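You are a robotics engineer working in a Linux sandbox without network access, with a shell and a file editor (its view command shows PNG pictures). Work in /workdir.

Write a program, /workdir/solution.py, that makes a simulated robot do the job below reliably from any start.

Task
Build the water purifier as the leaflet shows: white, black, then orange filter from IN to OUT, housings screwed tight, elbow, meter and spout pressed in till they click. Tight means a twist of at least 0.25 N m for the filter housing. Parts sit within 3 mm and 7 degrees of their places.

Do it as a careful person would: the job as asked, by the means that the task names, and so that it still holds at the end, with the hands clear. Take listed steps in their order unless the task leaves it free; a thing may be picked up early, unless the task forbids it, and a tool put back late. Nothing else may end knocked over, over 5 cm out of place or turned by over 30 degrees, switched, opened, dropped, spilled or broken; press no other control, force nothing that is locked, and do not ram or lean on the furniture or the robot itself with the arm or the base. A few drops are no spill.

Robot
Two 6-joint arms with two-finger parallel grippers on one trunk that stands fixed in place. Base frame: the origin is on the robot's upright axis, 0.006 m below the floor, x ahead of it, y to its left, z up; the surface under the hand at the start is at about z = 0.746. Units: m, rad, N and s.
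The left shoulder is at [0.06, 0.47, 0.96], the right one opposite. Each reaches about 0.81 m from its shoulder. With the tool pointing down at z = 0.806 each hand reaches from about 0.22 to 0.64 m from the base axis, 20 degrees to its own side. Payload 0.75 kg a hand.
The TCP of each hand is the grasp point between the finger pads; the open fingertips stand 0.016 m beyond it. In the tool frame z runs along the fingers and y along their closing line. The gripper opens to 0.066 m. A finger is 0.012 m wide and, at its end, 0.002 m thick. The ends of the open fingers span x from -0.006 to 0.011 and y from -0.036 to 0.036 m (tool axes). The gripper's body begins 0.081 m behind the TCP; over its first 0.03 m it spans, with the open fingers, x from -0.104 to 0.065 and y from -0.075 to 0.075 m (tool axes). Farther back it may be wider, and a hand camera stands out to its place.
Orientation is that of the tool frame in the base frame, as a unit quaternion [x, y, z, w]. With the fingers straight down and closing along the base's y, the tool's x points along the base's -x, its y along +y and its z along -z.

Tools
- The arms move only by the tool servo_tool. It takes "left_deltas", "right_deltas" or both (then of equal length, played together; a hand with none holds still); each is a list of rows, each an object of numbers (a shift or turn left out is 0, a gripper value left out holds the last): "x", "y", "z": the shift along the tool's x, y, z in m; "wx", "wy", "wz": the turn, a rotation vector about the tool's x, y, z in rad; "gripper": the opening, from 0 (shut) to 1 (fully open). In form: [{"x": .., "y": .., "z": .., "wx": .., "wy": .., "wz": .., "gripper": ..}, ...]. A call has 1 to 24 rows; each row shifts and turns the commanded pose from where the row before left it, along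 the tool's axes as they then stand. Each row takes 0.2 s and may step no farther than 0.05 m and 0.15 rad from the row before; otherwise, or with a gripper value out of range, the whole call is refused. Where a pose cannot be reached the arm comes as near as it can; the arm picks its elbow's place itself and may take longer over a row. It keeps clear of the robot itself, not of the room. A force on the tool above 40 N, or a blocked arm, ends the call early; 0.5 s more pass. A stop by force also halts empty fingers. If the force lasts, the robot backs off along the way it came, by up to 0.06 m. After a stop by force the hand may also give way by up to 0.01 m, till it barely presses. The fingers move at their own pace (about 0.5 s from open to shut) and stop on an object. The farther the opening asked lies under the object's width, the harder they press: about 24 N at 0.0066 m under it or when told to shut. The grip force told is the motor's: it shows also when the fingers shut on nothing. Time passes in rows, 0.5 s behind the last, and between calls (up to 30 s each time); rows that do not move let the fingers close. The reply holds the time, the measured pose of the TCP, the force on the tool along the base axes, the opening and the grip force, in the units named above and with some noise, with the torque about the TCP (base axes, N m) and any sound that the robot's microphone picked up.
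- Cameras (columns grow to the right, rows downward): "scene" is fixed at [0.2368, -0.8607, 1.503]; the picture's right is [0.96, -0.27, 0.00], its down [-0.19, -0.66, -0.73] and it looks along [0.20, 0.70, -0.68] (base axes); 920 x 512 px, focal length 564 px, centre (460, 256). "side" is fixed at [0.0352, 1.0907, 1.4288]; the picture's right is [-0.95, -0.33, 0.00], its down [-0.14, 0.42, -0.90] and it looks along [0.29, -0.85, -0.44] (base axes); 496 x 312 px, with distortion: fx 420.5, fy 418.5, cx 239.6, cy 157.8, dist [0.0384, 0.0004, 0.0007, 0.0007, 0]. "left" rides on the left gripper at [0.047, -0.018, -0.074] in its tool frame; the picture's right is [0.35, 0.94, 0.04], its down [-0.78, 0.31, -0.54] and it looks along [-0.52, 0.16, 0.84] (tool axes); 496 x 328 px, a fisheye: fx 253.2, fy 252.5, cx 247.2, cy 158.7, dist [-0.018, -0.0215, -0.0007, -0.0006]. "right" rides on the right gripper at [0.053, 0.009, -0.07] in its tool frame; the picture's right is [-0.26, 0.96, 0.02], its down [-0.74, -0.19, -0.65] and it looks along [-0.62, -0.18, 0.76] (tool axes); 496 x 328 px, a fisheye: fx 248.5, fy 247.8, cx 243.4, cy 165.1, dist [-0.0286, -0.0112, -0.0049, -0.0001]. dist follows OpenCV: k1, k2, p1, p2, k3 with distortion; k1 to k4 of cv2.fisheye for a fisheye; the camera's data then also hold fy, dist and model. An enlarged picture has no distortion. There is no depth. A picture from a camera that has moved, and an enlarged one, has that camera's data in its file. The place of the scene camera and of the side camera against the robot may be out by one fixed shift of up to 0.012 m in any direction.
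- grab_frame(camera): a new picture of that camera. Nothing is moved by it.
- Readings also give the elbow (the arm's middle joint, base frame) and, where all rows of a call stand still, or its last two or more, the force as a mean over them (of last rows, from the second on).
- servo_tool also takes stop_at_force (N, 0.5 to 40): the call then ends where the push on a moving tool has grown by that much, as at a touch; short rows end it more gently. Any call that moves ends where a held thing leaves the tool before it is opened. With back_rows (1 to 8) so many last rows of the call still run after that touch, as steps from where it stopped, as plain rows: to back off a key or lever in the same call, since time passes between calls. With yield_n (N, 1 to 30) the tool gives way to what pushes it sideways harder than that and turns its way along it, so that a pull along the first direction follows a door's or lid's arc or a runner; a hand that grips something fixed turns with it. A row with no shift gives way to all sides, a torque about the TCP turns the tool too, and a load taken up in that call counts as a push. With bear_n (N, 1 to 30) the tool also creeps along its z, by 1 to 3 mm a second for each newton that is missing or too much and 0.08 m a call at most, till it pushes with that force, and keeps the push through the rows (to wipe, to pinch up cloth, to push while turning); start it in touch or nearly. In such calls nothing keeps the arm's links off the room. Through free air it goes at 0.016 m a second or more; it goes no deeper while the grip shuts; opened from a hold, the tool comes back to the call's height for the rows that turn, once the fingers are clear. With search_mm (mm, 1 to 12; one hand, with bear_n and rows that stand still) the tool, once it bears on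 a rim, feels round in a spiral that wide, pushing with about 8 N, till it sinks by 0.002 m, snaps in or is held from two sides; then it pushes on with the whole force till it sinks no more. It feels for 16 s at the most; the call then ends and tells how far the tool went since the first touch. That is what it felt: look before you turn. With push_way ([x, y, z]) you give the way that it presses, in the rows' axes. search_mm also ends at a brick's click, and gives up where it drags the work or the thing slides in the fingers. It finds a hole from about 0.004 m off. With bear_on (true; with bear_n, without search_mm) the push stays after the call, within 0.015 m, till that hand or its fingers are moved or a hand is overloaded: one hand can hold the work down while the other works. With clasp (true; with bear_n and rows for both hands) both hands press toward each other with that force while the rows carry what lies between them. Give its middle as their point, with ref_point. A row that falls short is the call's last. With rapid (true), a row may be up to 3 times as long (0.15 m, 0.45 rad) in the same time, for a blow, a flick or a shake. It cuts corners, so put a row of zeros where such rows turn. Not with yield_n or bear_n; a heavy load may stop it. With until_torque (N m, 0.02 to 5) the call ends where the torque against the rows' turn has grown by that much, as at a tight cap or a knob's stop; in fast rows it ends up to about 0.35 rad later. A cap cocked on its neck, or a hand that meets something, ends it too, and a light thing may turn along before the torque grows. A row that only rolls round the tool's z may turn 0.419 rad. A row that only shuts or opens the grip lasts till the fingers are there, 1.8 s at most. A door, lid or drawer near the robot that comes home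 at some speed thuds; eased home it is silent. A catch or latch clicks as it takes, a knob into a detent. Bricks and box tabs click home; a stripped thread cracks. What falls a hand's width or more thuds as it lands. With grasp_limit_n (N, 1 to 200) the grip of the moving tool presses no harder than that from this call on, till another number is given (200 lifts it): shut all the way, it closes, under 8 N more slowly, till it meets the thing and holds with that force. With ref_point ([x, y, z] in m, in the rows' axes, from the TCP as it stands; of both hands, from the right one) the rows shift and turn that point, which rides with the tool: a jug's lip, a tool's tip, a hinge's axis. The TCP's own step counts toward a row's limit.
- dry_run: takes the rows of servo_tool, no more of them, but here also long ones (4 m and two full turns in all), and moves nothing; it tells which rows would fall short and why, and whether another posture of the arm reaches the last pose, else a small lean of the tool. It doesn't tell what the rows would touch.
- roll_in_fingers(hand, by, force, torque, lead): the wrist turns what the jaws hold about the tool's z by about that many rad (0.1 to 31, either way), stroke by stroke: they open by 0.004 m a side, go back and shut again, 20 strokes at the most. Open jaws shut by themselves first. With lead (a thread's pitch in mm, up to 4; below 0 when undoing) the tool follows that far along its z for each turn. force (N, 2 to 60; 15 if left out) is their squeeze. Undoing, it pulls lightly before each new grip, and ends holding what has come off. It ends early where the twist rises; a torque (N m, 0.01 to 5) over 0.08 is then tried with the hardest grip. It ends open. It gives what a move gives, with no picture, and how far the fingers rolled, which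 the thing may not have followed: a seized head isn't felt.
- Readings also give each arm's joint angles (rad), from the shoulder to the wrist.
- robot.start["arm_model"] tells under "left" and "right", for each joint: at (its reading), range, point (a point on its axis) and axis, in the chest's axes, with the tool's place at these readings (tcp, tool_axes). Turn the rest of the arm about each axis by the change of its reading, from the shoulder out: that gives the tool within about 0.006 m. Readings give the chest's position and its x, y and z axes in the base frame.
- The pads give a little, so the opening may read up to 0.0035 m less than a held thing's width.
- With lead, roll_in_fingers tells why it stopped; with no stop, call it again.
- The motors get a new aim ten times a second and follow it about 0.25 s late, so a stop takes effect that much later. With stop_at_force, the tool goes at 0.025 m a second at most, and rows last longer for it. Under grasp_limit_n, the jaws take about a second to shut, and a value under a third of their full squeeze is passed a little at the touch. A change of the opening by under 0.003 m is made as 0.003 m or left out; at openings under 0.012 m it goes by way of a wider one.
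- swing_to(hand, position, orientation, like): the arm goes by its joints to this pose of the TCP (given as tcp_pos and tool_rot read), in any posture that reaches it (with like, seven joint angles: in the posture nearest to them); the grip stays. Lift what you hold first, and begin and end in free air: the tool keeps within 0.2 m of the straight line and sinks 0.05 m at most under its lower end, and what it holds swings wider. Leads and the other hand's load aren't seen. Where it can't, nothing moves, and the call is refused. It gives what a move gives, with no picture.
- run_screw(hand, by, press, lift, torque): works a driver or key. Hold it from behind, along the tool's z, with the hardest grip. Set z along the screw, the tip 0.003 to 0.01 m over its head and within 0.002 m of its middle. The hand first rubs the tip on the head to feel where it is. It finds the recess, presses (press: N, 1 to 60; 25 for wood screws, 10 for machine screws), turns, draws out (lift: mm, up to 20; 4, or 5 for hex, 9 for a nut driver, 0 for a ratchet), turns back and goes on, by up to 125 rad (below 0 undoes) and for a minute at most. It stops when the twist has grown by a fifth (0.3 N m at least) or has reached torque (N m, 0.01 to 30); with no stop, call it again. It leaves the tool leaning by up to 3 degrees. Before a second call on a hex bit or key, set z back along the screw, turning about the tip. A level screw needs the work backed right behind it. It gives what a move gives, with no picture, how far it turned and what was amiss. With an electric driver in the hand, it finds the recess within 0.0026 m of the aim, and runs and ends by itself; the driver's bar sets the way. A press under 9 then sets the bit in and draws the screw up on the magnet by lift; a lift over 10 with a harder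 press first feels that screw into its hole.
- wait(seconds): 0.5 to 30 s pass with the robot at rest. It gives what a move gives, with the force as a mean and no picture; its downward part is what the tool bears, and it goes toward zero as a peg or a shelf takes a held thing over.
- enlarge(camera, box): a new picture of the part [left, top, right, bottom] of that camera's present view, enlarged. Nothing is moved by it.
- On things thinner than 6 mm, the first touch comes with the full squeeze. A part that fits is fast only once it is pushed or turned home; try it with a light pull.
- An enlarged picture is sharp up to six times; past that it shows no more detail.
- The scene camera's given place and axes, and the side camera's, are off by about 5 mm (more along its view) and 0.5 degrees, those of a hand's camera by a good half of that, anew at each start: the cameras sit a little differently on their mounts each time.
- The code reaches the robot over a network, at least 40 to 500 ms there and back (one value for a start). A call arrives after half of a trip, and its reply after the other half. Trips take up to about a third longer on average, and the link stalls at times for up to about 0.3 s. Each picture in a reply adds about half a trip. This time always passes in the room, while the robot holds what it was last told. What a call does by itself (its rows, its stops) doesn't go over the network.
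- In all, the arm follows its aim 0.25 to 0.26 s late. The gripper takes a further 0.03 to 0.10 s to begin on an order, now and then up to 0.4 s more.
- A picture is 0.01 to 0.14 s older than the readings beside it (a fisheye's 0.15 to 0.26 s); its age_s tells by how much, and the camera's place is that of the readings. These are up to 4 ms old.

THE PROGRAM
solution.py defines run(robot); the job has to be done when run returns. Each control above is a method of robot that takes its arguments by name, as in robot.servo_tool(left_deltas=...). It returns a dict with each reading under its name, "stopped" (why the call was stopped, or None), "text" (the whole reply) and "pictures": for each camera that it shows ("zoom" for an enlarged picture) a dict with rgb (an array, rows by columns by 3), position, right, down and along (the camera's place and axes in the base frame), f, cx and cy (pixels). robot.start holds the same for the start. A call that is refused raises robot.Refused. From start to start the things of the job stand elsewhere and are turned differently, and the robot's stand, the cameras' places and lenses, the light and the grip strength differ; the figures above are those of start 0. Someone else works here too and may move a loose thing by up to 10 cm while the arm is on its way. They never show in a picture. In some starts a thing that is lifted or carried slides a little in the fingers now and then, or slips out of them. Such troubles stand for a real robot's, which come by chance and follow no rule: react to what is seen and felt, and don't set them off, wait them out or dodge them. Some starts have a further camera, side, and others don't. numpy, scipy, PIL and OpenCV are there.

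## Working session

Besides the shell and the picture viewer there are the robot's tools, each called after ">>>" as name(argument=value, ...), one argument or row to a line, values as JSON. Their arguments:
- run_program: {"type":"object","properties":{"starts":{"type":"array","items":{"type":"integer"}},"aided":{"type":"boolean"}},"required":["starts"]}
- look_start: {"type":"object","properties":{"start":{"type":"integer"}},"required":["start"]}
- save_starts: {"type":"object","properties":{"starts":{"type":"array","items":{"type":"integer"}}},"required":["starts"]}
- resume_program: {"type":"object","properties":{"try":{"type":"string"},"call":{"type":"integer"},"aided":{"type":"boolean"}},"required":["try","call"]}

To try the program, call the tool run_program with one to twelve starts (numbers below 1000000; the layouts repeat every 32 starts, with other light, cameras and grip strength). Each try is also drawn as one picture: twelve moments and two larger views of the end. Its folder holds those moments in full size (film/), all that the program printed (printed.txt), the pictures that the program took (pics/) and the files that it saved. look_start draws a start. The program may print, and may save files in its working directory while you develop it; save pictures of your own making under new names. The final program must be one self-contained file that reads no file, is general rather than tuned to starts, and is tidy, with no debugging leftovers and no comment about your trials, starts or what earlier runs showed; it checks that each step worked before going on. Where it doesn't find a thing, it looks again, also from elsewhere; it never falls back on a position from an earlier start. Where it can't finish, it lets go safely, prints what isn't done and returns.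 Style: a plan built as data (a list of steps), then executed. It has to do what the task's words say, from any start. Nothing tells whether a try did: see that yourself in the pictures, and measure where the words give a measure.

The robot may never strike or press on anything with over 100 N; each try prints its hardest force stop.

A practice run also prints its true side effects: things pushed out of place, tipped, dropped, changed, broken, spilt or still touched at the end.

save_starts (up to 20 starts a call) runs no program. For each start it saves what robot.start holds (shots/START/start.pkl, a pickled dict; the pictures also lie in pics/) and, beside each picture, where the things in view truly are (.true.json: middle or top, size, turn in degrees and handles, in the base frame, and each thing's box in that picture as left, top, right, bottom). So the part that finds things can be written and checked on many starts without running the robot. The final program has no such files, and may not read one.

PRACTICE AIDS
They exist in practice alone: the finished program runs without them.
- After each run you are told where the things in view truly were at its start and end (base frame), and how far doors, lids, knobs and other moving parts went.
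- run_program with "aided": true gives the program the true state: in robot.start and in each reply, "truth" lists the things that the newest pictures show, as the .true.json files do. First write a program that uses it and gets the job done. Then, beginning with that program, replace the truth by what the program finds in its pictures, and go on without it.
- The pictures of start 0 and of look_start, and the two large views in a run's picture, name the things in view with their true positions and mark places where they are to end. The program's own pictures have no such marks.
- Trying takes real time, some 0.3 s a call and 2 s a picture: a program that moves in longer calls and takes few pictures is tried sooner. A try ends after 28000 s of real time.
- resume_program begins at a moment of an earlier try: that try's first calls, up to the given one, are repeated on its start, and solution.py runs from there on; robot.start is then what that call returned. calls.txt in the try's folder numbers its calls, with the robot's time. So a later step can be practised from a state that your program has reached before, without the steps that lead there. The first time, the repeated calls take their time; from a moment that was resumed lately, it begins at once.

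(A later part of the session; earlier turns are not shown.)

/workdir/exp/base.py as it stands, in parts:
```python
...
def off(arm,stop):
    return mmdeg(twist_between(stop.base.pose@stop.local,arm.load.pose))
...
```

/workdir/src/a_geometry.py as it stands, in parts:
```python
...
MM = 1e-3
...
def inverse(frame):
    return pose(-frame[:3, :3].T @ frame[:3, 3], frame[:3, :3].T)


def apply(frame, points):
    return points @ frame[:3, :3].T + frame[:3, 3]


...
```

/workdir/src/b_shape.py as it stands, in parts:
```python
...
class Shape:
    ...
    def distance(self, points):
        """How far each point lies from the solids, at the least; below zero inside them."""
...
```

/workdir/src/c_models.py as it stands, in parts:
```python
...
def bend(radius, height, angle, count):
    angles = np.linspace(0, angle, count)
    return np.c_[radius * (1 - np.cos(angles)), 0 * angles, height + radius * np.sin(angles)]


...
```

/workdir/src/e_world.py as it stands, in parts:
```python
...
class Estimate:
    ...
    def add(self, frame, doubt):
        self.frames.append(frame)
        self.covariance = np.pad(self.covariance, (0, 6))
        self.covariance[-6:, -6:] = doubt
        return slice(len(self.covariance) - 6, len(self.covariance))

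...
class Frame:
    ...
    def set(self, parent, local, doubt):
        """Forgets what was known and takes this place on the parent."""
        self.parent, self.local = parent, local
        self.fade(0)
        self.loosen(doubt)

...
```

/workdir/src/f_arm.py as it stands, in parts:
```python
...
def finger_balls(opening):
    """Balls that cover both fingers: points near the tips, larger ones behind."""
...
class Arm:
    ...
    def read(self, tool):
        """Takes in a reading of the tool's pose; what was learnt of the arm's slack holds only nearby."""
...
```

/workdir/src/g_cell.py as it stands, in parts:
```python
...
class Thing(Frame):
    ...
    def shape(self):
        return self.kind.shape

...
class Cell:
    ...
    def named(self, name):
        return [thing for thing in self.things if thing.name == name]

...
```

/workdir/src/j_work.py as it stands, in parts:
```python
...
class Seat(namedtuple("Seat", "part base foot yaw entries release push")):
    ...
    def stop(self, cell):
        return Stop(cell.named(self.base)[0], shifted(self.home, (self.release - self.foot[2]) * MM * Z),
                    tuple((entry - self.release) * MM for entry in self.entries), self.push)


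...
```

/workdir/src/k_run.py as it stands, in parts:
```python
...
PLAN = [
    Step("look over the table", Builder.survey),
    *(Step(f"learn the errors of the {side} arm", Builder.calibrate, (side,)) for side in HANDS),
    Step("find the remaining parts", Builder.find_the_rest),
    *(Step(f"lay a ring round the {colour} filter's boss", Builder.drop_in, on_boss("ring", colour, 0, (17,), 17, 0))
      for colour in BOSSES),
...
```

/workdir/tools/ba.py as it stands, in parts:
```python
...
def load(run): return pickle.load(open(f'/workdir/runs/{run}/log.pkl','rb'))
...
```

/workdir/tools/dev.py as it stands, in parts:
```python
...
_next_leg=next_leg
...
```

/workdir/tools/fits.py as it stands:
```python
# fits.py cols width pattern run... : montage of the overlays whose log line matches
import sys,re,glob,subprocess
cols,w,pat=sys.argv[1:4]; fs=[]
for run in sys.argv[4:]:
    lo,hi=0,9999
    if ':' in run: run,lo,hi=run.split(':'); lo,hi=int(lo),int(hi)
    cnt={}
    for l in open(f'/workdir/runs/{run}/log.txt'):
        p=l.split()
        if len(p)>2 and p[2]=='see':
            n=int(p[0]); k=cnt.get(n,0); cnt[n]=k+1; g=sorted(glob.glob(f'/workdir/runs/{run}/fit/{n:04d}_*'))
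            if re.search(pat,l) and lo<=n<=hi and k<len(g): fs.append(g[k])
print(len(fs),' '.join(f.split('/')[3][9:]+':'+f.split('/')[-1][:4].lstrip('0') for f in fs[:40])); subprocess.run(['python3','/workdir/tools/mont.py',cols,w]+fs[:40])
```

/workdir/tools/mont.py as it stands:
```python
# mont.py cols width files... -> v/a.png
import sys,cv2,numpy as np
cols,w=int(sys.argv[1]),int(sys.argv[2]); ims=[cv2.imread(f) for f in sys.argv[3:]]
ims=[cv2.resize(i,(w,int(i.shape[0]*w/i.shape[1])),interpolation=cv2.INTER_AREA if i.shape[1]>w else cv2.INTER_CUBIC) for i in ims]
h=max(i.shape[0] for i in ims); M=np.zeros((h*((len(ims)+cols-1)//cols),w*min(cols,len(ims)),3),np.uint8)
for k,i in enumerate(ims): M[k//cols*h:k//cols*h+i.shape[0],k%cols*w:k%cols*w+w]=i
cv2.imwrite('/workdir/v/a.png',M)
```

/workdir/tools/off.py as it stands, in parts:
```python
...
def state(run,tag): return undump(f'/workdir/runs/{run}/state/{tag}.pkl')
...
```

```bash
cd /workdir; awk '$1>=81' runs/018_start3/log.txt | grep -v "  move" | grep -v "see .* manifold True" | cut -c1-170 | tr -s ' ' | head -150
```

```text
 81 142.4 STEP 3 find the remaining parts
 81 142.4 MISSING []
 81 142.4 DONE
 81 142.4 calls 81 pics 45 sim 142s cpu 10s mem 272MB
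 81 142.4 STEP 16 put the strainer into IN
 81 142.4 LEG strainer 3.0 0.1s right tilt 20>20 w12 from [ 582.2 -104. 755.3] to [-78. 125. 31.] yaw -20 True
 84 149.9 see right strainer True e0.98 c0.93 s1.00 [ 1. -0.5 -1.7 0. -0. -0. ]
 86 152.2 see right strainer True e0.89 c0.94 s1.00 [-0.3 0.2 -0.3 0.1 0.1 0.1]
 90 158.3 CLOSED strainer op 11.0 of 12.0 [-2.4 -0.3 -2.2 0.1 -0.5 -0.2]
 91 160.0 at [ 75.1 -20. -2.3 0.2 0.1 -7.3]
 92 160.0 see right strainer True e0.99 c0.93 s0.69 [ 0.2 0.3 3.8 -3.3 0.4 0.3]
 92 160.0 INHAND strainer [-0.7 -0.3 0.9 -1.5 3. -0. ]
 92 160.0 LEG strainer 2.0 0.0s right held tilt 20>17 w12 from [ 581.8 -103.3 782.4] to [-78. 125. 31.] yaw -10 True
 94 165.3 at [-77.5 124.5 50.1 0.1 0.1 -10. ]
 96 165.3 see right strainer True e0.91 c0.94 s0.69 [-0. -0.3 1. 0.1 -0. -0. ]
 97 165.3 see scene strainer True e0.82 c0.70 s0.54 [-1. 0.3 -1.2 -1. -0.8 0.9]
 98 165.3 see side strainer False e0.78 c0.01 s0.68 [-0.3 -0.3 -2.4 -0.2 -0.1 0.4]
 98 165.3 INHAND strainer [-0.2 -0. -0. 0.3 -1.4 0.1]
 99 169.4 at [-78.4 124. 42.4 0.4 0.4 -10.1]
 100 170.7 at [-78.2 124.4 43. 0.1 0.1 -10.1]
 101 172.0 at [-77.6 124.5 40.2 -0.2 -0.2 -10. ]
 102 173.3 at [-77.9 125.4 36.1 -0.1 -0.2 -10.1]
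 103 174.6 at [-76.6 126.9 36.6 -0.4 -0.6 -9.7]
 103 174.6 TROUBLE the strainer did not go down into its place
 103 174.6 LEG strainer 2.0 0.0s right held tilt 19>18 w12 from [410.3 21.3 822.3] to [-78. 125. 31.] yaw 50 True
 104 176.4 at [-76.8 126. 69. -0.1 -0.3 -9.9]
 105 176.4 see right strainer True e0.93 c0.95 s0.74 [ 0. -0.5 -2.2 2.8 -0.1 0.1]
 105 176.4 INHAND strainer [ 0.2 0.1 -0.3 0.8 -2.6 0.1]
 107 182.2 at [-78. 124.2 49.9 0.1 -0. 50.1]
 109 182.2 see right strainer True e0.97 c0.94 s0.73 [-0.1 0.2 -0.6 0.2 -0.2 -0.4]
 111 182.2 see side strainer True e0.88 c1.00 s0.65 [ 0. 0.1 0.5 0.4 0. -0. ]
 111 182.2 INHAND strainer [ 0.2 -0. -0.2 0.4 0.3 -0. ]
 112 186.4 at [-76.9 125.2 46.8 -0.3 -0.1 50.2]
 113 187.7 at [-77.9 124.8 43.2 0.1 -0. 49.9]
 114 188.9 at [-77.9 125.6 40.9 0. -0.3 49.9]
 115 190.3 at [-77.9 124.9 37.3 -0.1 -0. 50.2]
 116 191.6 at [-77.9 125.1 33. -0.2 -0.2 50. ]
 117 192.9 at [-77.6 125.8 30. -0.2 -0.2 49.8]
 118 194.2 at [-78.6 125.9 28. 0. -0.1 50.4]
 120 197.6 SEEN strainer False [-78.6 125.9 28. 0. -0.1 50.4]
 121 197.6 see right strainer True e0.69 c0.71 s0.66 [-0.5 -2.2 -2.3 -5.9 0.4 0.2]
 122 197.6 see scene strainer False 
 123 197.6 see side strainer False 
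 123 197.6 SEEN strainer True [-78.9 124. 24.4 -1.3 -4.6 50.3]
 123 197.6 TROUBLE the strainer is not home
 123 197.6 FAILED 16 put the strainer into IN
 123 197.6 calls 123 pics 60 sim 198s cpu 12s mem 272MB
 126 197.6 STEP 17 put the restrictor into OUT
 126 197.6 LEG restrictor 2.4 0.3s right tilt 20>20 w12 from [ 603.2 -262.1 755. ] to [ -78. -125. 31.] yaw 20 True
 129 207.8 see right restrictor True e0.90 c0.89 s1.00 [-0.7 -0.3 -1.2 0. -0. -0.1]
 131 210.1 see right restrictor True e0.92 c0.88 s1.00 [-0.1 -0.3 -0.4 0. -0. -0. ]
 135 216.2 CLOSED restrictor op 11.0 of 12.0 [-0.3 -0.2 -0.8 -0.1 -0. -0. ]
 137 218.0 see right restrictor True e1.00 c0.84 s0.68 [ 0.1 -0.6 0.9 0.4 -0.2 -0.4]
 137 218.0 INHAND restrictor [-0.4 -0. 0.6 -0. -0.6 -0. ]
 137 218.0 LEG restrictor 2.1 0.0s right held tilt 20>21 w12 from [ 605. -261.4 792.4] to [ -78. -125. 31.] yaw -70 True
 139 224.3 at [ -79. -124.5 48.9 0.2 0. -70.1]
 141 224.3 see right restrictor True e1.00 c0.84 s0.68 [ 0. -0.1 0.3 0.1 -0.1 -0.2]
 142 224.3 see scene restrictor True e0.97 c0.78 s0.65 [-0.1 0.8 -0.8 -0.4 0. -0. ]
 143 224.3 see side restrictor True e0.94 c0.89 s0.67 [-0.1 -0.2 -0.7 -0. -0. 0.1]
 143 224.3 INHAND restrictor [-0.5 0.4 0.7 0.2 -0.1 -0. ]
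 144 228.4 at [ -78. -124.3 45.4 0.2 -0. -70.2]
 145 229.7 at [ -77.8 -125. 43. 0.2 -0. -70.2]
 146 231.0 at [ -78.1 -124.8 40.1 0.2 -0.1 -70.1]
 147 232.3 at [ -78.2 -124.9 36.7 0.2 -0.1 -70.1]
 148 233.6 at [ -78.2 -124.8 32.5 0.2 -0.2 -70.1]
 149 234.9 at [ -78.4 -124.8 28.4 0.2 -0.1 -70.1]
 151 238.3 SEEN restrictor False [ -78.4 -124.8 28.4 0.2 -0.1 -70.1]
 152 238.3 see right restrictor True e0.77 c0.14 s0.65 [-0. -2. -2.4 -4.7 0.1 -0.3]
 153 238.3 see scene restrictor False 
 154 238.3 see side restrictor None e0.52 c0.09 s0.48 [ 0.2 2.6 -0.1 0.6 -0.1 0.1]
 154 238.3 SEEN restrictor True [ -77.7 -123.2 25.2 1.8 3. -70. ]
 154 238.3 TROUBLE the restrictor is not home
 155 242.6 LEG restrictor 2.5 0.6s right tilt 4>0 w12 from [ 442.3 -226.3 810.7] to [ -78. -125. 31.] yaw -160 True
 158 246.4 see right restrictor True e0.70 c0.27 s0.69 [ 0.6 2.3 -3.7 -1. -0. 0. ]
 160 248.7 see right restrictor False e0.50 c0.22 s0.69 [ 0.2 -0.7 -3.8 -0.6 -0.2 -0.1]
 161 248.7 see scene restrictor False e0.55 c0.10 s0.55 [-0.2 7.2 -5.8 -1.1 0. -0.1]
 162 248.7 see side restrictor False e0.49 c0.08 s0.48 [ 4.1 4.1 -4.2 0.4 -0.1 0.1]
 162 248.7 TROUBLE the restrictor is not where it was
 162 248.7 FAILED 17 put the restrictor into OUT
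 162 248.7 calls 162 pics 77 sim 249s cpu 14s mem 272MB
 165 248.7 STEP 18 click the spout into OUT
 165 248.7 LEG spout 2.5 0.4s right tilt 33>30 w12 from [324.9 95.2 805. ] to [ -78. -125. 22.] yaw 180 True
 169 264.2 see right spout True e0.90 c0.70 s0.92 [ 2.7 2. -4. -0.1 0.3 -1. ]
 171 266.6 see right spout True e0.87 c0.70 s1.00 [-0.1 0.3 -2.4 0.1 -0. 0. ]
 175 272.8 CLOSED spout op 10.6 of 11.8 [ 0.7 -1.7 -0.3 0.5 0.3 -0. ]
 177 274.5 see right spout True e0.82 c0.70 s0.63 [ 0.9 4.4 -0.1 -3.1 0.7 -1.3]
 177 274.5 INHAND spout [-0.3 -0.2 -0.3 -0.1 2.9 -1.8]
 177 274.5 LEG spout 2.1 0.0s right held tilt 33>33 w12 from [322.1 89.2 837.4] to [ -78. -125. 22.] yaw 180 True
 179 280.8 at [ -78.3 -125.6 49. 0.1 0.1 -179.9]
 181 280.8 see right spout True e0.92 c0.70 s0.63 [ 0.2 0.3 -0.4 -0.2 0.1 -0.1]
 182 280.8 see scene spout True e0.50 c0.70 s0.51 [ 0.8 -1.2 -1.1 -0. 0.6 -0.1]
 183 280.8 see side spout False e0.75 c0.70 s0.72 [ 1.5 -0.5 -1.8 0.2 0.9 -0.5]
 183 280.8 INHAND spout [-0.1 -0.2 -1.4 -0.1 -0.2 -0.1]
 184 285.0 at [ -78. -125.8 46. 0.1 0.3 -179.8]
 185 286.3 at [ -78.2 -125.2 43.1 0.1 0.2 -179.8]
 186 287.6 at [ -77.7 -123.8 39.7 -0.1 -0.2 -180. ]
 187 289.0 at [ -76.5 -124.1 39.2 -0.5 -0.2 -179.7]
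 188 290.3 at [ -76.8 -124.6 39.3 -0.6 -0.1 -180. ]
 189 291.6 at [ -77.4 -124.7 39. -0.4 -0.1 179.9]
 190 292.9 at [ -78.2 -125.2 38.8 0. 0.1 179.6]
 190 292.9 TROUBLE the spout did not go down into its place
 190 292.9 LEG spout 2.1 0.0s right held tilt 33>33 w12 from [ 419.1 -231.5 869.4] to [ -78. -125. 22.] yaw 180 True
 191 294.6 at [ -78.3 -125.9 75.3 -0.2 -0.3 179.3]
 192 294.6 see right spout True e0.84 c0.70 s0.69 [-2.7 -3.1 -0.2 2.5 -1.8 -0.9]
 192 294.6 INHAND spout [-0.4 0.1 0.1 1.3 -2.9 -0.3]
 194 298.3 at [ -78.1 -124. 48.9 -0. 0.2 -179.7]
 196 298.3 see right spout True e0.83 c0.70 s0.62 [ 1.4 3.1 0.9 -2.6 1. 0.1]
 197 298.3 see scene spout True e0.64 c0.70 s0.57 [ 1.9 -1.7 -1.4 0.2 1.1 -0.9]
 198 298.3 see side spout True e0.85 c0.70 s0.72 [ 0.7 0.4 -1.2 -0.2 0.6 -0.1]
 198 298.3 INHAND spout [ 0.2 -0.2 -1. -0.8 1.5 -0.1]
 199 302.5 at [ -77.3 -124.4 48.6 -0.3 -0.3 179.9]
 200 303.8 at [ -79. -124.7 41.7 0. -0.1 -180. ]
 201 305.1 at [ -78.4 -124. 38.8 0.1 -0.1 -180. ]
 202 306.5 at [ -78.8 -124.9 33.9 0.2 -0. -180. ]
 203 307.8 at [ -78.6 -124.1 29.6 0.1 -0.2 -179.9]
 204 309.1 at [ -78.8 -124.4 25. 0.1 -0.2 -179.9]
 205 310.4 at [ -77. -124.3 23.2 -0.2 -0.1 -180. ]
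 206 311.7 at [ -76.2 -124.2 23.3 -0.3 -0.2 -179.8]
 207 313.0 at [ -75.1 -124.4 23. -0.8 -0. 179.9]
 208 314.3 at [ -77.2 -124.7 22. -0.2 0.1 -179.7]
 209 315.6 at [ -77.2 -124.7 22. -0.2 0.1 -179.7]
 210 316.9 at [ -82. -125.6 14.7 0.6 0.4 179.6]
 211 318.2 at [ -78.8 -124.5 15. 0.1 0. -180. ]
 214 321.6 see right spout True e0.79 c0.70 s0.72 [-1.5 0.4 1.5 4.7 -2.6 -1.3]
 215 321.6 see scene spout False e0.39 c0.70 s0.72 [-0.3 -1.1 -0.7 -0.2 0.2 -0.6]
 216 321.6 see side spout True e0.59 c0.70 s0.65 [ 1.4 0. 0.2 -0. -0.4 1. ]
 216 321.6 SEEN spout True [ -78.2 -123.6 14.5 -4.5 -1.8 -179.6]
 216 321.6 TROUBLE the spout did not click
 216 321.6 FAILED 18 click the spout into OUT
 216 321.6 calls 216 pics 95 sim 322s cpu 17s mem 272MB
 219 321.6 STEP 19 click the elbow into IN
 219 321.6 LEG elbow 5.1 0.1s left tilt 4>90 w33 from [486. 130.6 755.1] to [-78. 125. 26.] yaw 150 False
 224 343.1 see left elbow True e0.90 c0.87 s1.00 [-3.5 -0.1 0.3 0.7 -0.4 -0.5]
 226 345.5 see left elbow True e0.89 c0.88 s1.00 [-0.1 0.2 -0.1 -0.3 0.2 0.1]
 230 351.6 CLOSED elbow op 30.1 of 33.0 [-0.4 -1. -1.2 0.4 -0.2 0.2]
 232 353.3 see left elbow True e0.91 c0.78 s0.89 [-0.5 -0.9 -1.1 0.4 0.9 -2.3]
 232 353.3 INHAND elbow [0.7 0.3 0.8 0.2 2.2 0.8]
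 232 353.3 LEG elbow 4.6 0.1s left held tilt 4>90 w31 from [487.5 126.8 785.9] to [-78. 125. 26.] yaw 150 False
 235 364.6 at [-78.1 124.7 50.9 0.1 -0.1 150. ]
 237 364.6 see left elbow True e0.90 c0.49 s0.90 [ 0.1 -0.4 0.8 -0.4 -0.2 -0.3]
 238 364.6 see scene elbow True e0.93 c0.68 s0.94 [-0.7 -0. 0.6 0.3 -0.8 -0.1]
 239 364.6 see side elbow True e0.92 c0.78 s0.96 [-0.2 0.3 -0.4 0. -0. 0.1]
 239 364.6 INHAND elbow [ 0.1 -0.1 0. -0.4 0.5 -0.2]
 240 368.8 at [-78.2 124.4 45.9 -0.2 0.1 149.9]
 241 370.1 at [-77.5 124.8 43.5 0.1 0.2 150.2]
 242 371.4 at [-78.1 125.2 39.7 -0. -0.1 149.8]
 243 372.7 at [-77.9 125. 35.6 0.1 -0. 149.9]
 244 374.0 at [-78.2 125.1 32. -0.1 0.1 150. ]
 245 375.3 at [-78.1 125.3 27.8 -0.1 0.1 150. ]
 246 376.6 at [-78. 125.1 23.1 -0.2 0.1 150.1]
```

```bash
cd /workdir && ls runs/018_start*/snap; python3 tools/mont.py 6 260 runs/018_start3/snap/* runs/018_start5/snap/*
```

```text
runs/018_start3/snap:
0124_strainer_scene.jpg
0125_strainer_side.jpg
0126_strainer_right.jpg
0163_restrictor_scene.jpg
0164_restrictor_side.jpg
0165_restrictor_right.jpg
0217_spout_scene.jpg
0218_spout_side.jpg
0219_spout_right.jpg
0260_elbow_scene.jpg
0261_elbow_side.jpg
0262_elbow_left.jpg

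runs/018_start5/snap:
0135_strainer_scene.jpg
0136_strainer_side.jpg
0137_strainer_left.jpg
0206_restrictor_scene.jpg
0207_restrictor_side.jpg
0208_restrictor_right.jpg
0225_spout_scene.jpg
0226_spout_side.jpg
0268_elbow_scene.jpg
0269_elbow_side.jpg
0270_elbow_left.jpg
```

View /workdir/v/a.png

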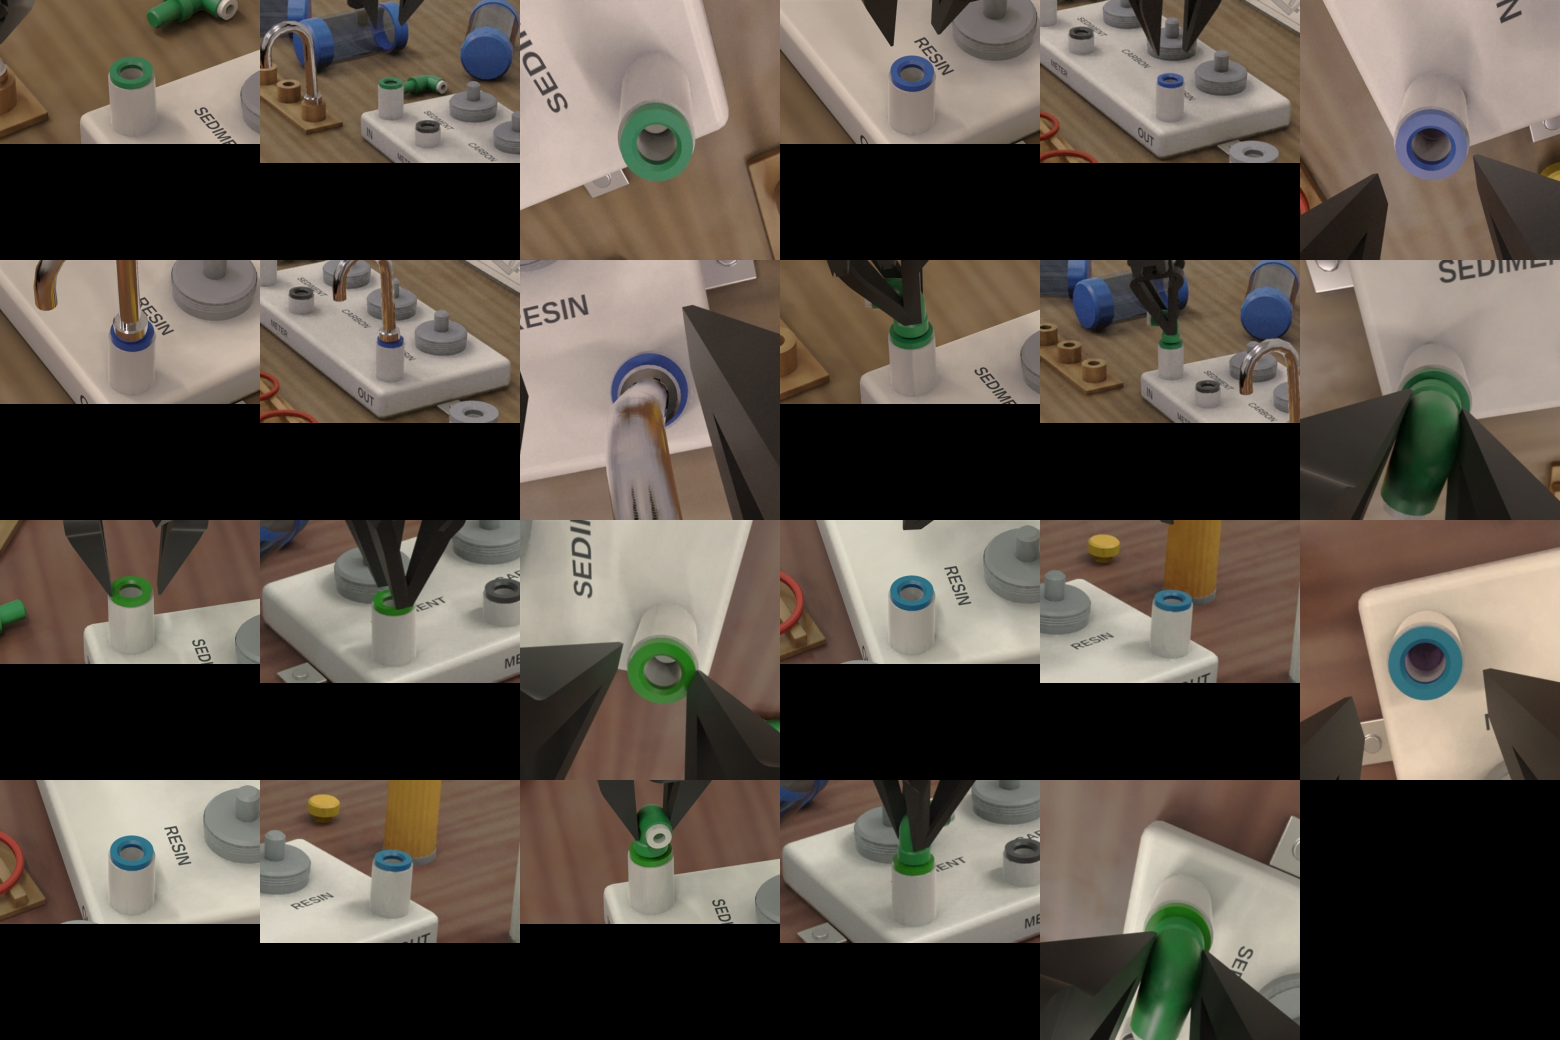

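```bash
cd /workdir && cat > tools/log.sh <<'EOF'
#!/bin/bash
# log.sh run lo hi [all]: log lines without moves and good manifold fits
if [ -n "$4" ]; then pat='XXXX'; else pat='  move|see .* manifold True'; fi
awk -v a=$2 -v b=$3 '$1>=a && $1<=b {$2=""; print}' /workdir/runs/$1/log.txt | sed 's/ move/  move/' | grep -Ev "$pat" | tr -s ' ' | cut -c1-150
EOF
chmod +x tools/log.sh; grep -c SOUND runs/018*/log.txt; sed -n 206,212p runs/018_start3/calls.txt | cut -c1-300; ls runs/018_start3; tools/log.sh 018_start3 205 211 all | grep move; tools/log.sh 018_start3 247 262;  tools/log.sh 018_start5 160 175; tools/log.sh 018_start5 208 224; grep -h SOUND runs/*/log.txt | head
```

```text
runs/018_start3/log.txt:0
runs/018_start5/log.txt:0
206 311.7 s servo_tool
207 313.0 s servo_tool
208 314.3 s servo_tool
209 315.6 s servo_tool
210 316.9 s servo_tool
211 318.2 s servo_tool
212 319.5 s servo_tool
calls.txt
film
film.png
fit
log.txt
moves.pkl
pics
printed.txt
snap
solution.py
state
205 move right 1 err [ 0.6 0.6 2.2 0.1 -0.2 0. ] F [-0.9 -0.7 7.6] T [-0.19, 0.23, -0.13] op 10.6 push 0
206 move right 1 err [ 1.3 0.7 4.1 0.2 -0.3 0.2] F [-1.3 -0.9 9.4] T [-0.2, 0.2, -0.17] op 10.6 push 0
207 move right 1 err [ 1.7 0.8 3.6 0.1 -0.8 -0.1] F [ 0. 2.9 14.7] T [-0.19, 0.15, -0.13] op 10.6 push 7.5
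208 move right 1 err [ 0.5 0.4 3. -0.1 -0.2 0.3] F [-0.8 -0.2 19.7] T [-0.09, -0.24, 0.13] op 10.6 push 15.0
209 move right 1 err [ 0.5 0.4 3. -0. -0.2 0.3] F [-0.4 -0.1 19.3] T [-0.06, -0.21, 0.1] op 10.6 push 15.0
210 move right 1 err [-3.1 -0.4 -4.2 -0.5 0.6 -0.3] F [ 1.6 2.8 19.2] T [0.17, -0.18, 0.07] op 10.6 push 22.5
211 move right 1 err [-0.8 0.4 0.3 -0. 0.1 0. ] F [-2.6 -0.2 5.5] T [-0.13, 0.21, -0.12] op 10.6 push 0
249 see scene elbow True e0.96 c0.69 s0.80 [-0.2 0.5 0.5 -0.2 -1.5 -0.1]
250 see side elbow True e0.90 c0.76 s0.81 [-0.1 -0.3 -0.5 0. 0.1 -0.1]
250 SEEN elbow True [-78.3 124.9 22.8 0.6 -0.1 151.1]
250 LEG elbow 2.0 0.0s left tilt 9>10 w17 from [403.5 21.3 824.2] to [-78. 125. 21.2] yaw 90 True
253 see left elbow True e0.97 c0.71 s0.82 [-1. -1.5 0.6 0. -0.5 0.6]
255 see left elbow True e0.98 c0.73 s0.81 [ 0. -0.6 0.8 0.1 0.1 -0. ]
259 CLOSED elbow op 15.6 of 17.0 [-0.5 -0.6 -0.3 0.1 0. 0.1]
259 LEG elbow 2.0 0.0s left held tilt 9>10 w17 from [405.2 22.9 823.8] to [-78. 125. 21.2] yaw 90 True
259 TROUBLE the left arm cannot go straight there
259 LEG elbow 2.0 0.0s left held tilt 9>10 w17 from [405.2 22.9 823.8] to [-78. 125. 21.2] yaw 90 True
259 TROUBLE the left arm cannot go straight there
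259 FAILED 19 click the elbow into IN
259 calls 259 pics 109 sim 398s cpu 19s mem 272MB
161 see left restrictor True e0.99 c0.84 s1.00 [ 1. -0.6 -1.2 0.2 -0.1 -0. ]
161 SEEN restrictor True [-117.5 60.7 -30.3 0.1 -0. 49.6]
161 LEG restrictor 2.1 0.4s right tilt 10>10 w12 from [373.1 -33. 753.1] to [ -78. -125. 31.] yaw -130 True
167 see right restrictor True e1.00 c0.74 s1.00 [-0.6 1. 0. 0.1 -0. -0. ]
169 see right restrictor False e0.05 c0.11 s1.00 [-4.2 -4.7 -1.6 -0. -0. 0. ]
170 see scene restrictor False e0.05 c0.13 s0.87 [ 7.7 -2.1 2.6 -0. 0. -0. ]
171 see side restrictor False e0.33 c0.11 s1.00 [ 2.5 -2.1 3.5 0. 0. -0. ]
171 TROUBLE the restrictor is not where it was
208 STEP 18 click the spout into OUT
208 LEG spout 3.1 0.4s right tilt 49>50 w12 from [309.8 183.4 802.1] to [ -78. -125. 22.] yaw 180 True
211 see right spout True e0.79 c0.70 s0.80 [ 0.2 1. -3.3 -0.8 -2.7 0.2]
213 see right spout True e0.71 c0.70 s0.82 [ 1.6 1.7 2.9 -0.2 -5.4 -0.7]
218 TROUBLE the fingers missed the spout
218 CLOSED spout op 25.9 of 11.8 [ 1.3 -1.6 1. 0.1 0. -0.1]
219 LEG spout 2.9 0.1s right tilt 48>50 w12 from [308.9 187.5 803.2] to [ -78. -125. 22.] yaw 180 True
222 see right spout False e0.22 c0.70 s0.74 [-4.3 1. -4.2 0.2 1.4 -0.7]
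224 see side spout False e0.28 c0.70 s0.77 [-0.4 0.4 -1.1 -0.3 -5.6 -2.4]
224 TROUBLE the spout is not where it was
224 FAILED 18 click the spout into OUT
224 calls 224 pics 101 sim 296s cpu 26s mem 283MB
```

```bash
cd /workdir && python3 tools/fits.py 5 310 'spout' 018_start5:208:224 018_start3:165:216; grep -A8 '"outlet spout"' -h shots/5/pics/*.true.json | tr -d ' \n' | head -c 400; echo; python3 - <<'EOF'
import json,glob
for n in (3,5):
  seen=set()
  for f in glob.glob(f'/workdir/shots/{n}/pics/*.true.json'):
    d=json.load(open(f)); d=d if isinstance(d,list) else d['things']
    for t in d:
        if any(k in t['name'] for k in ('spout','block','elbow','meter')) and t['name'] not in seen: seen.add(t['name']); print(n,{k:v for k,v in t.items() if k!='box'})
EOF
```

```text
17 5:211 5:213 5:222 5:224 3:169 3:171 3:177 3:181 3:182 3:183 3:192 3:196 3:197 3:198 3:214 3:215 3:216

3 {'name': 'inlet elbow', 'centre': [0.492, 0.127, 0.758], 'size': [0.034, 0.019, 0.053], 'yaw': 112.0, 'tilt': 94, 'foot_top_z': [0.746, 0.769]}
3 {'name': 'pressure meter', 'centre': [0.505, 0.364, 0.769], 'size': [0.038, 0.038, 0.042], 'yaw': 4.0, 'tilt': 0, 'foot_top_z': [0.748, 0.79]}
5 {'name': 'inlet elbow', 'centre': [0.329, 0.101, 0.753], 'size': [0.034, 0.019, 0.053], 'yaw': -76.0, 'tilt': 94, 'foot_top_z': [0.742, 0.765]}
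5 {'name': 'pressure meter', 'centre': [0.542, 0.215, 0.765], 'size': [0.038, 0.038, 0.042], 'yaw': -55.0, 'tilt': 0, 'foot_top_z': [0.744, 0.786]}
```

View /workdir/v/a.png

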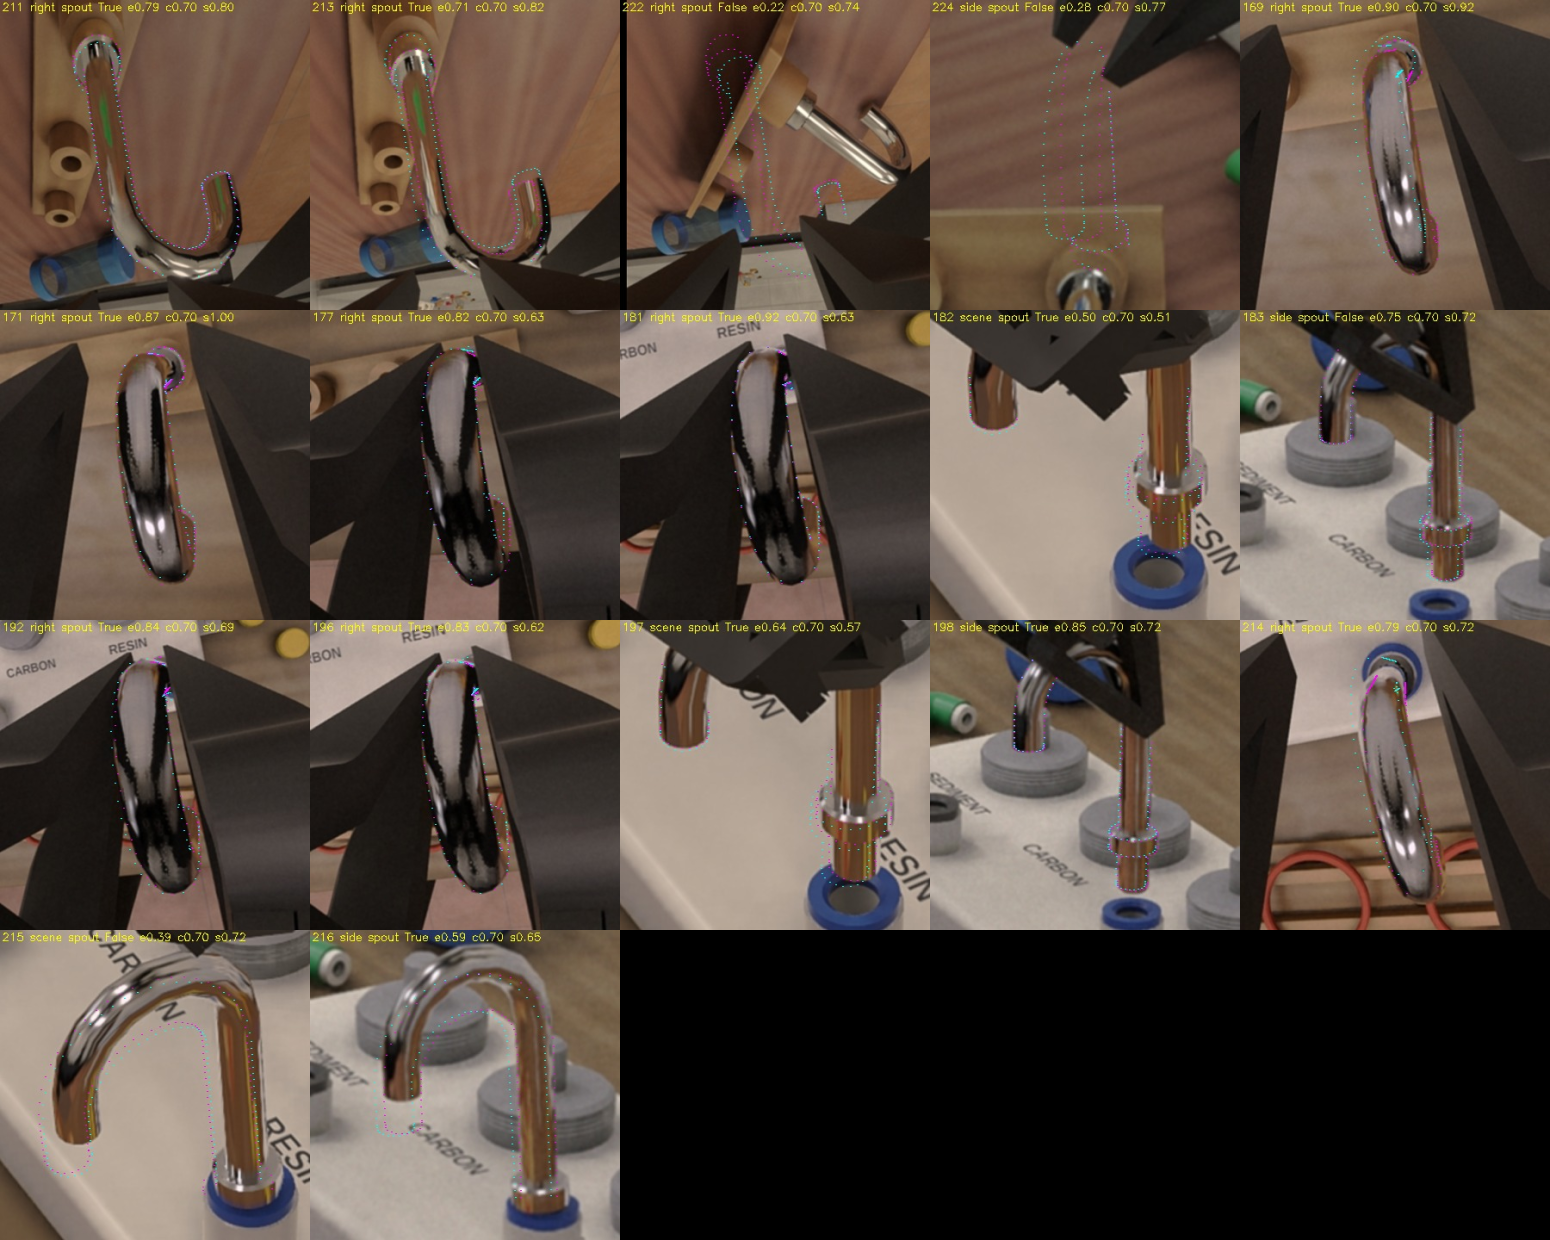

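```bash
cd /workdir && cat > /tmp/h.py <<'EOF'
exec(open('/workdir/tools/off.py').read())
w=state('018_start5','s17'); c=w.cell; t=c.named('spout')[0]
cost,leg=_next_leg(c,[t],PLAN[18].arguments[0].stop(c)); f=leg.hold.frame; print(cost,f[:3,3]/MM); print(f[:3,:3].round(2))
for op in (26,22,18,12):
    b=finger_balls(op*MM); d=(t.shape.distance(apply(f,b[:,:3]))-b[:,3])/MM; i=np.argsort(d)[:3]; print(op,d[i],b[i]/MM)
print(apply(inverse(f),bend(24.9,83.2,np.pi,7)*MM)/MM)
EOF
python3 /tmp/h.py; ls runs/018_start5/film; python3 - <<'EOF'
import cv2,glob
a=cv2.imread('/workdir/runs/018_start3/pics/'+[f.split('/')[-1] for f in sorted(glob.glob('/workdir/runs/018_start3/pics/*zoom.png'))][88]); print(a.shape)
fs=sorted(glob.glob('/workdir/runs/018_start3/pics/*zoom.png')); print(fs[80:84])
EOF
python3 tools/mont.py 3 520 $(ls runs/018_start3/pics/*zoom.png | sed -n '86,87p;94p')
```

```text
3.101992130279541 [-3.9  6.7 70.7]
[[-0.3  0.9  0.4]
 [ 0.6  0.5 -0.7]
 [-0.8  0.  -0.6]]
26 [7.1 7.1 7.3] [[  8.4  13.   16.3   0. ]
 [  8.4 -13.   16.3   0. ]
 [  3.4  13.   16.3   0. ]]
22 [5.1 5.1 5.4] [[  8.4  11.   16.3   0. ]
 [  8.4 -11.   16.3   0. ]
 [  3.4 -11.   16.3   0. ]]
18 [3.1 3.1 3.4] [[ 8.4  9.  16.3  0. ]
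 [ 8.4 -9.  16.3  0. ]
 [ 3.4 -9.  16.3  0. ]]
12 [0.1 0.1 0.5] [[ 8.4  6.  16.3  0. ]
 [ 8.4 -6.  16.3  0. ]
 [ 3.1 -6.4 12.3  0. ]]
[[-14.6  -0.   -2.1]
 [-25.2   2.9  -8.8]
 [-35.1  10.8 -11.2]
 [-41.7  21.6  -8.6]
 [-43.1  32.3  -1.7]
 [-39.1  40.2   7.7]
 [-30.6  43.1  17. ]]
00_0s.png
01_20s.png
02_52s.png
03_74s.png
04_96s.png
05_114s.png
06_144s.png
07_173s.png
08_209s.png
09_248s.png
10_313s.png
11_360s.png
(496, 496, 3)
['/workdir/runs/018_start3/pics/200_zoom.png', '/workdir/runs/018_start3/pics/203_zoom.png', '/workdir/runs/018_start3/pics/209_zoom.png', '/workdir/runs/018_start3/pics/213_zoom.png']
```

View /workdir/v/a.png

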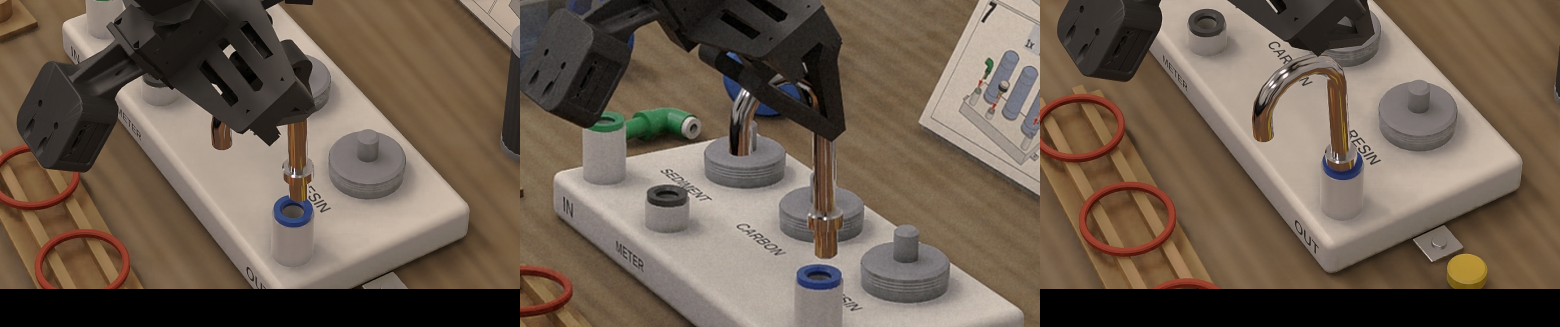

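```bash
cd /workdir && tools/log.sh 018_start5 209 222 all | grep move; sed -n 214,221p runs/018_start5/calls.txt | tr '\n' ';'; ls runs/018_start5/pics/*zoom.png | wc -l;  python3 tools/mont.py 4 400 $(ls runs/018_start5/pics/*zoom.png | sed -n '97,101p') runs/018_start5/film/10_313s.png runs/018_start5/film/09*.png
```

```text
210 move right 17 err [ 0.6 -0.2 3.4 0.3 0.2 -0.4] F [ -6.3 -10.6 2.5] T [-0.24, 0.06, 0.17] op 25.9
212 move right 3 err [-2.1 7.3 24.1 2.3 -0.3 -0.1] F [ 0.6 -0.1 13.4] T [-0.07, 0.35, 0.34] op 26.2
214 move right 3 err [ 2. -4.6 -14.3 -1.1 0.2 -0. ] F [ 1. -1.7 3.2] T [-0.14, 0.17, 0.07] op 25.9
215 move right 1 err [ 1.3 -0.9 -1.2 -0. -0.1 0.2] F [ 0. -0.4 -2.4] T [-0.24, 0.09, 0.18] op 25.9
216 move right 1 err [ 1.7 -0.3 -1.6 -0. -0.2 0. ] F [ -5.9 -11.3 3.1] T [0.22, -0.09, -0.14] op 25.9
219 move right 5 err [-1.7 -1.7 -5.8 -0.7 0.2 0.2] F [ 1.3 3.1 -5.6] T [0.24, -0.08, -0.13] op 25.9
221 move right 11 err [-1.2 -0.7 -0.9 -0.1 0.1 0.2] F [ 9.6 16.9 -4.4] T [-0.22, 0.08, 0.15] op 25.9
214 285.5 s servo_tool;215 286.6 s servo_tool;216 287.6 s servo_tool;217 288.8 s servo_tool;218 289.8 s servo_tool;219 291.6 s servo_tool;220 292.6 s servo_tool;221 295.7 s servo_tool;115
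```

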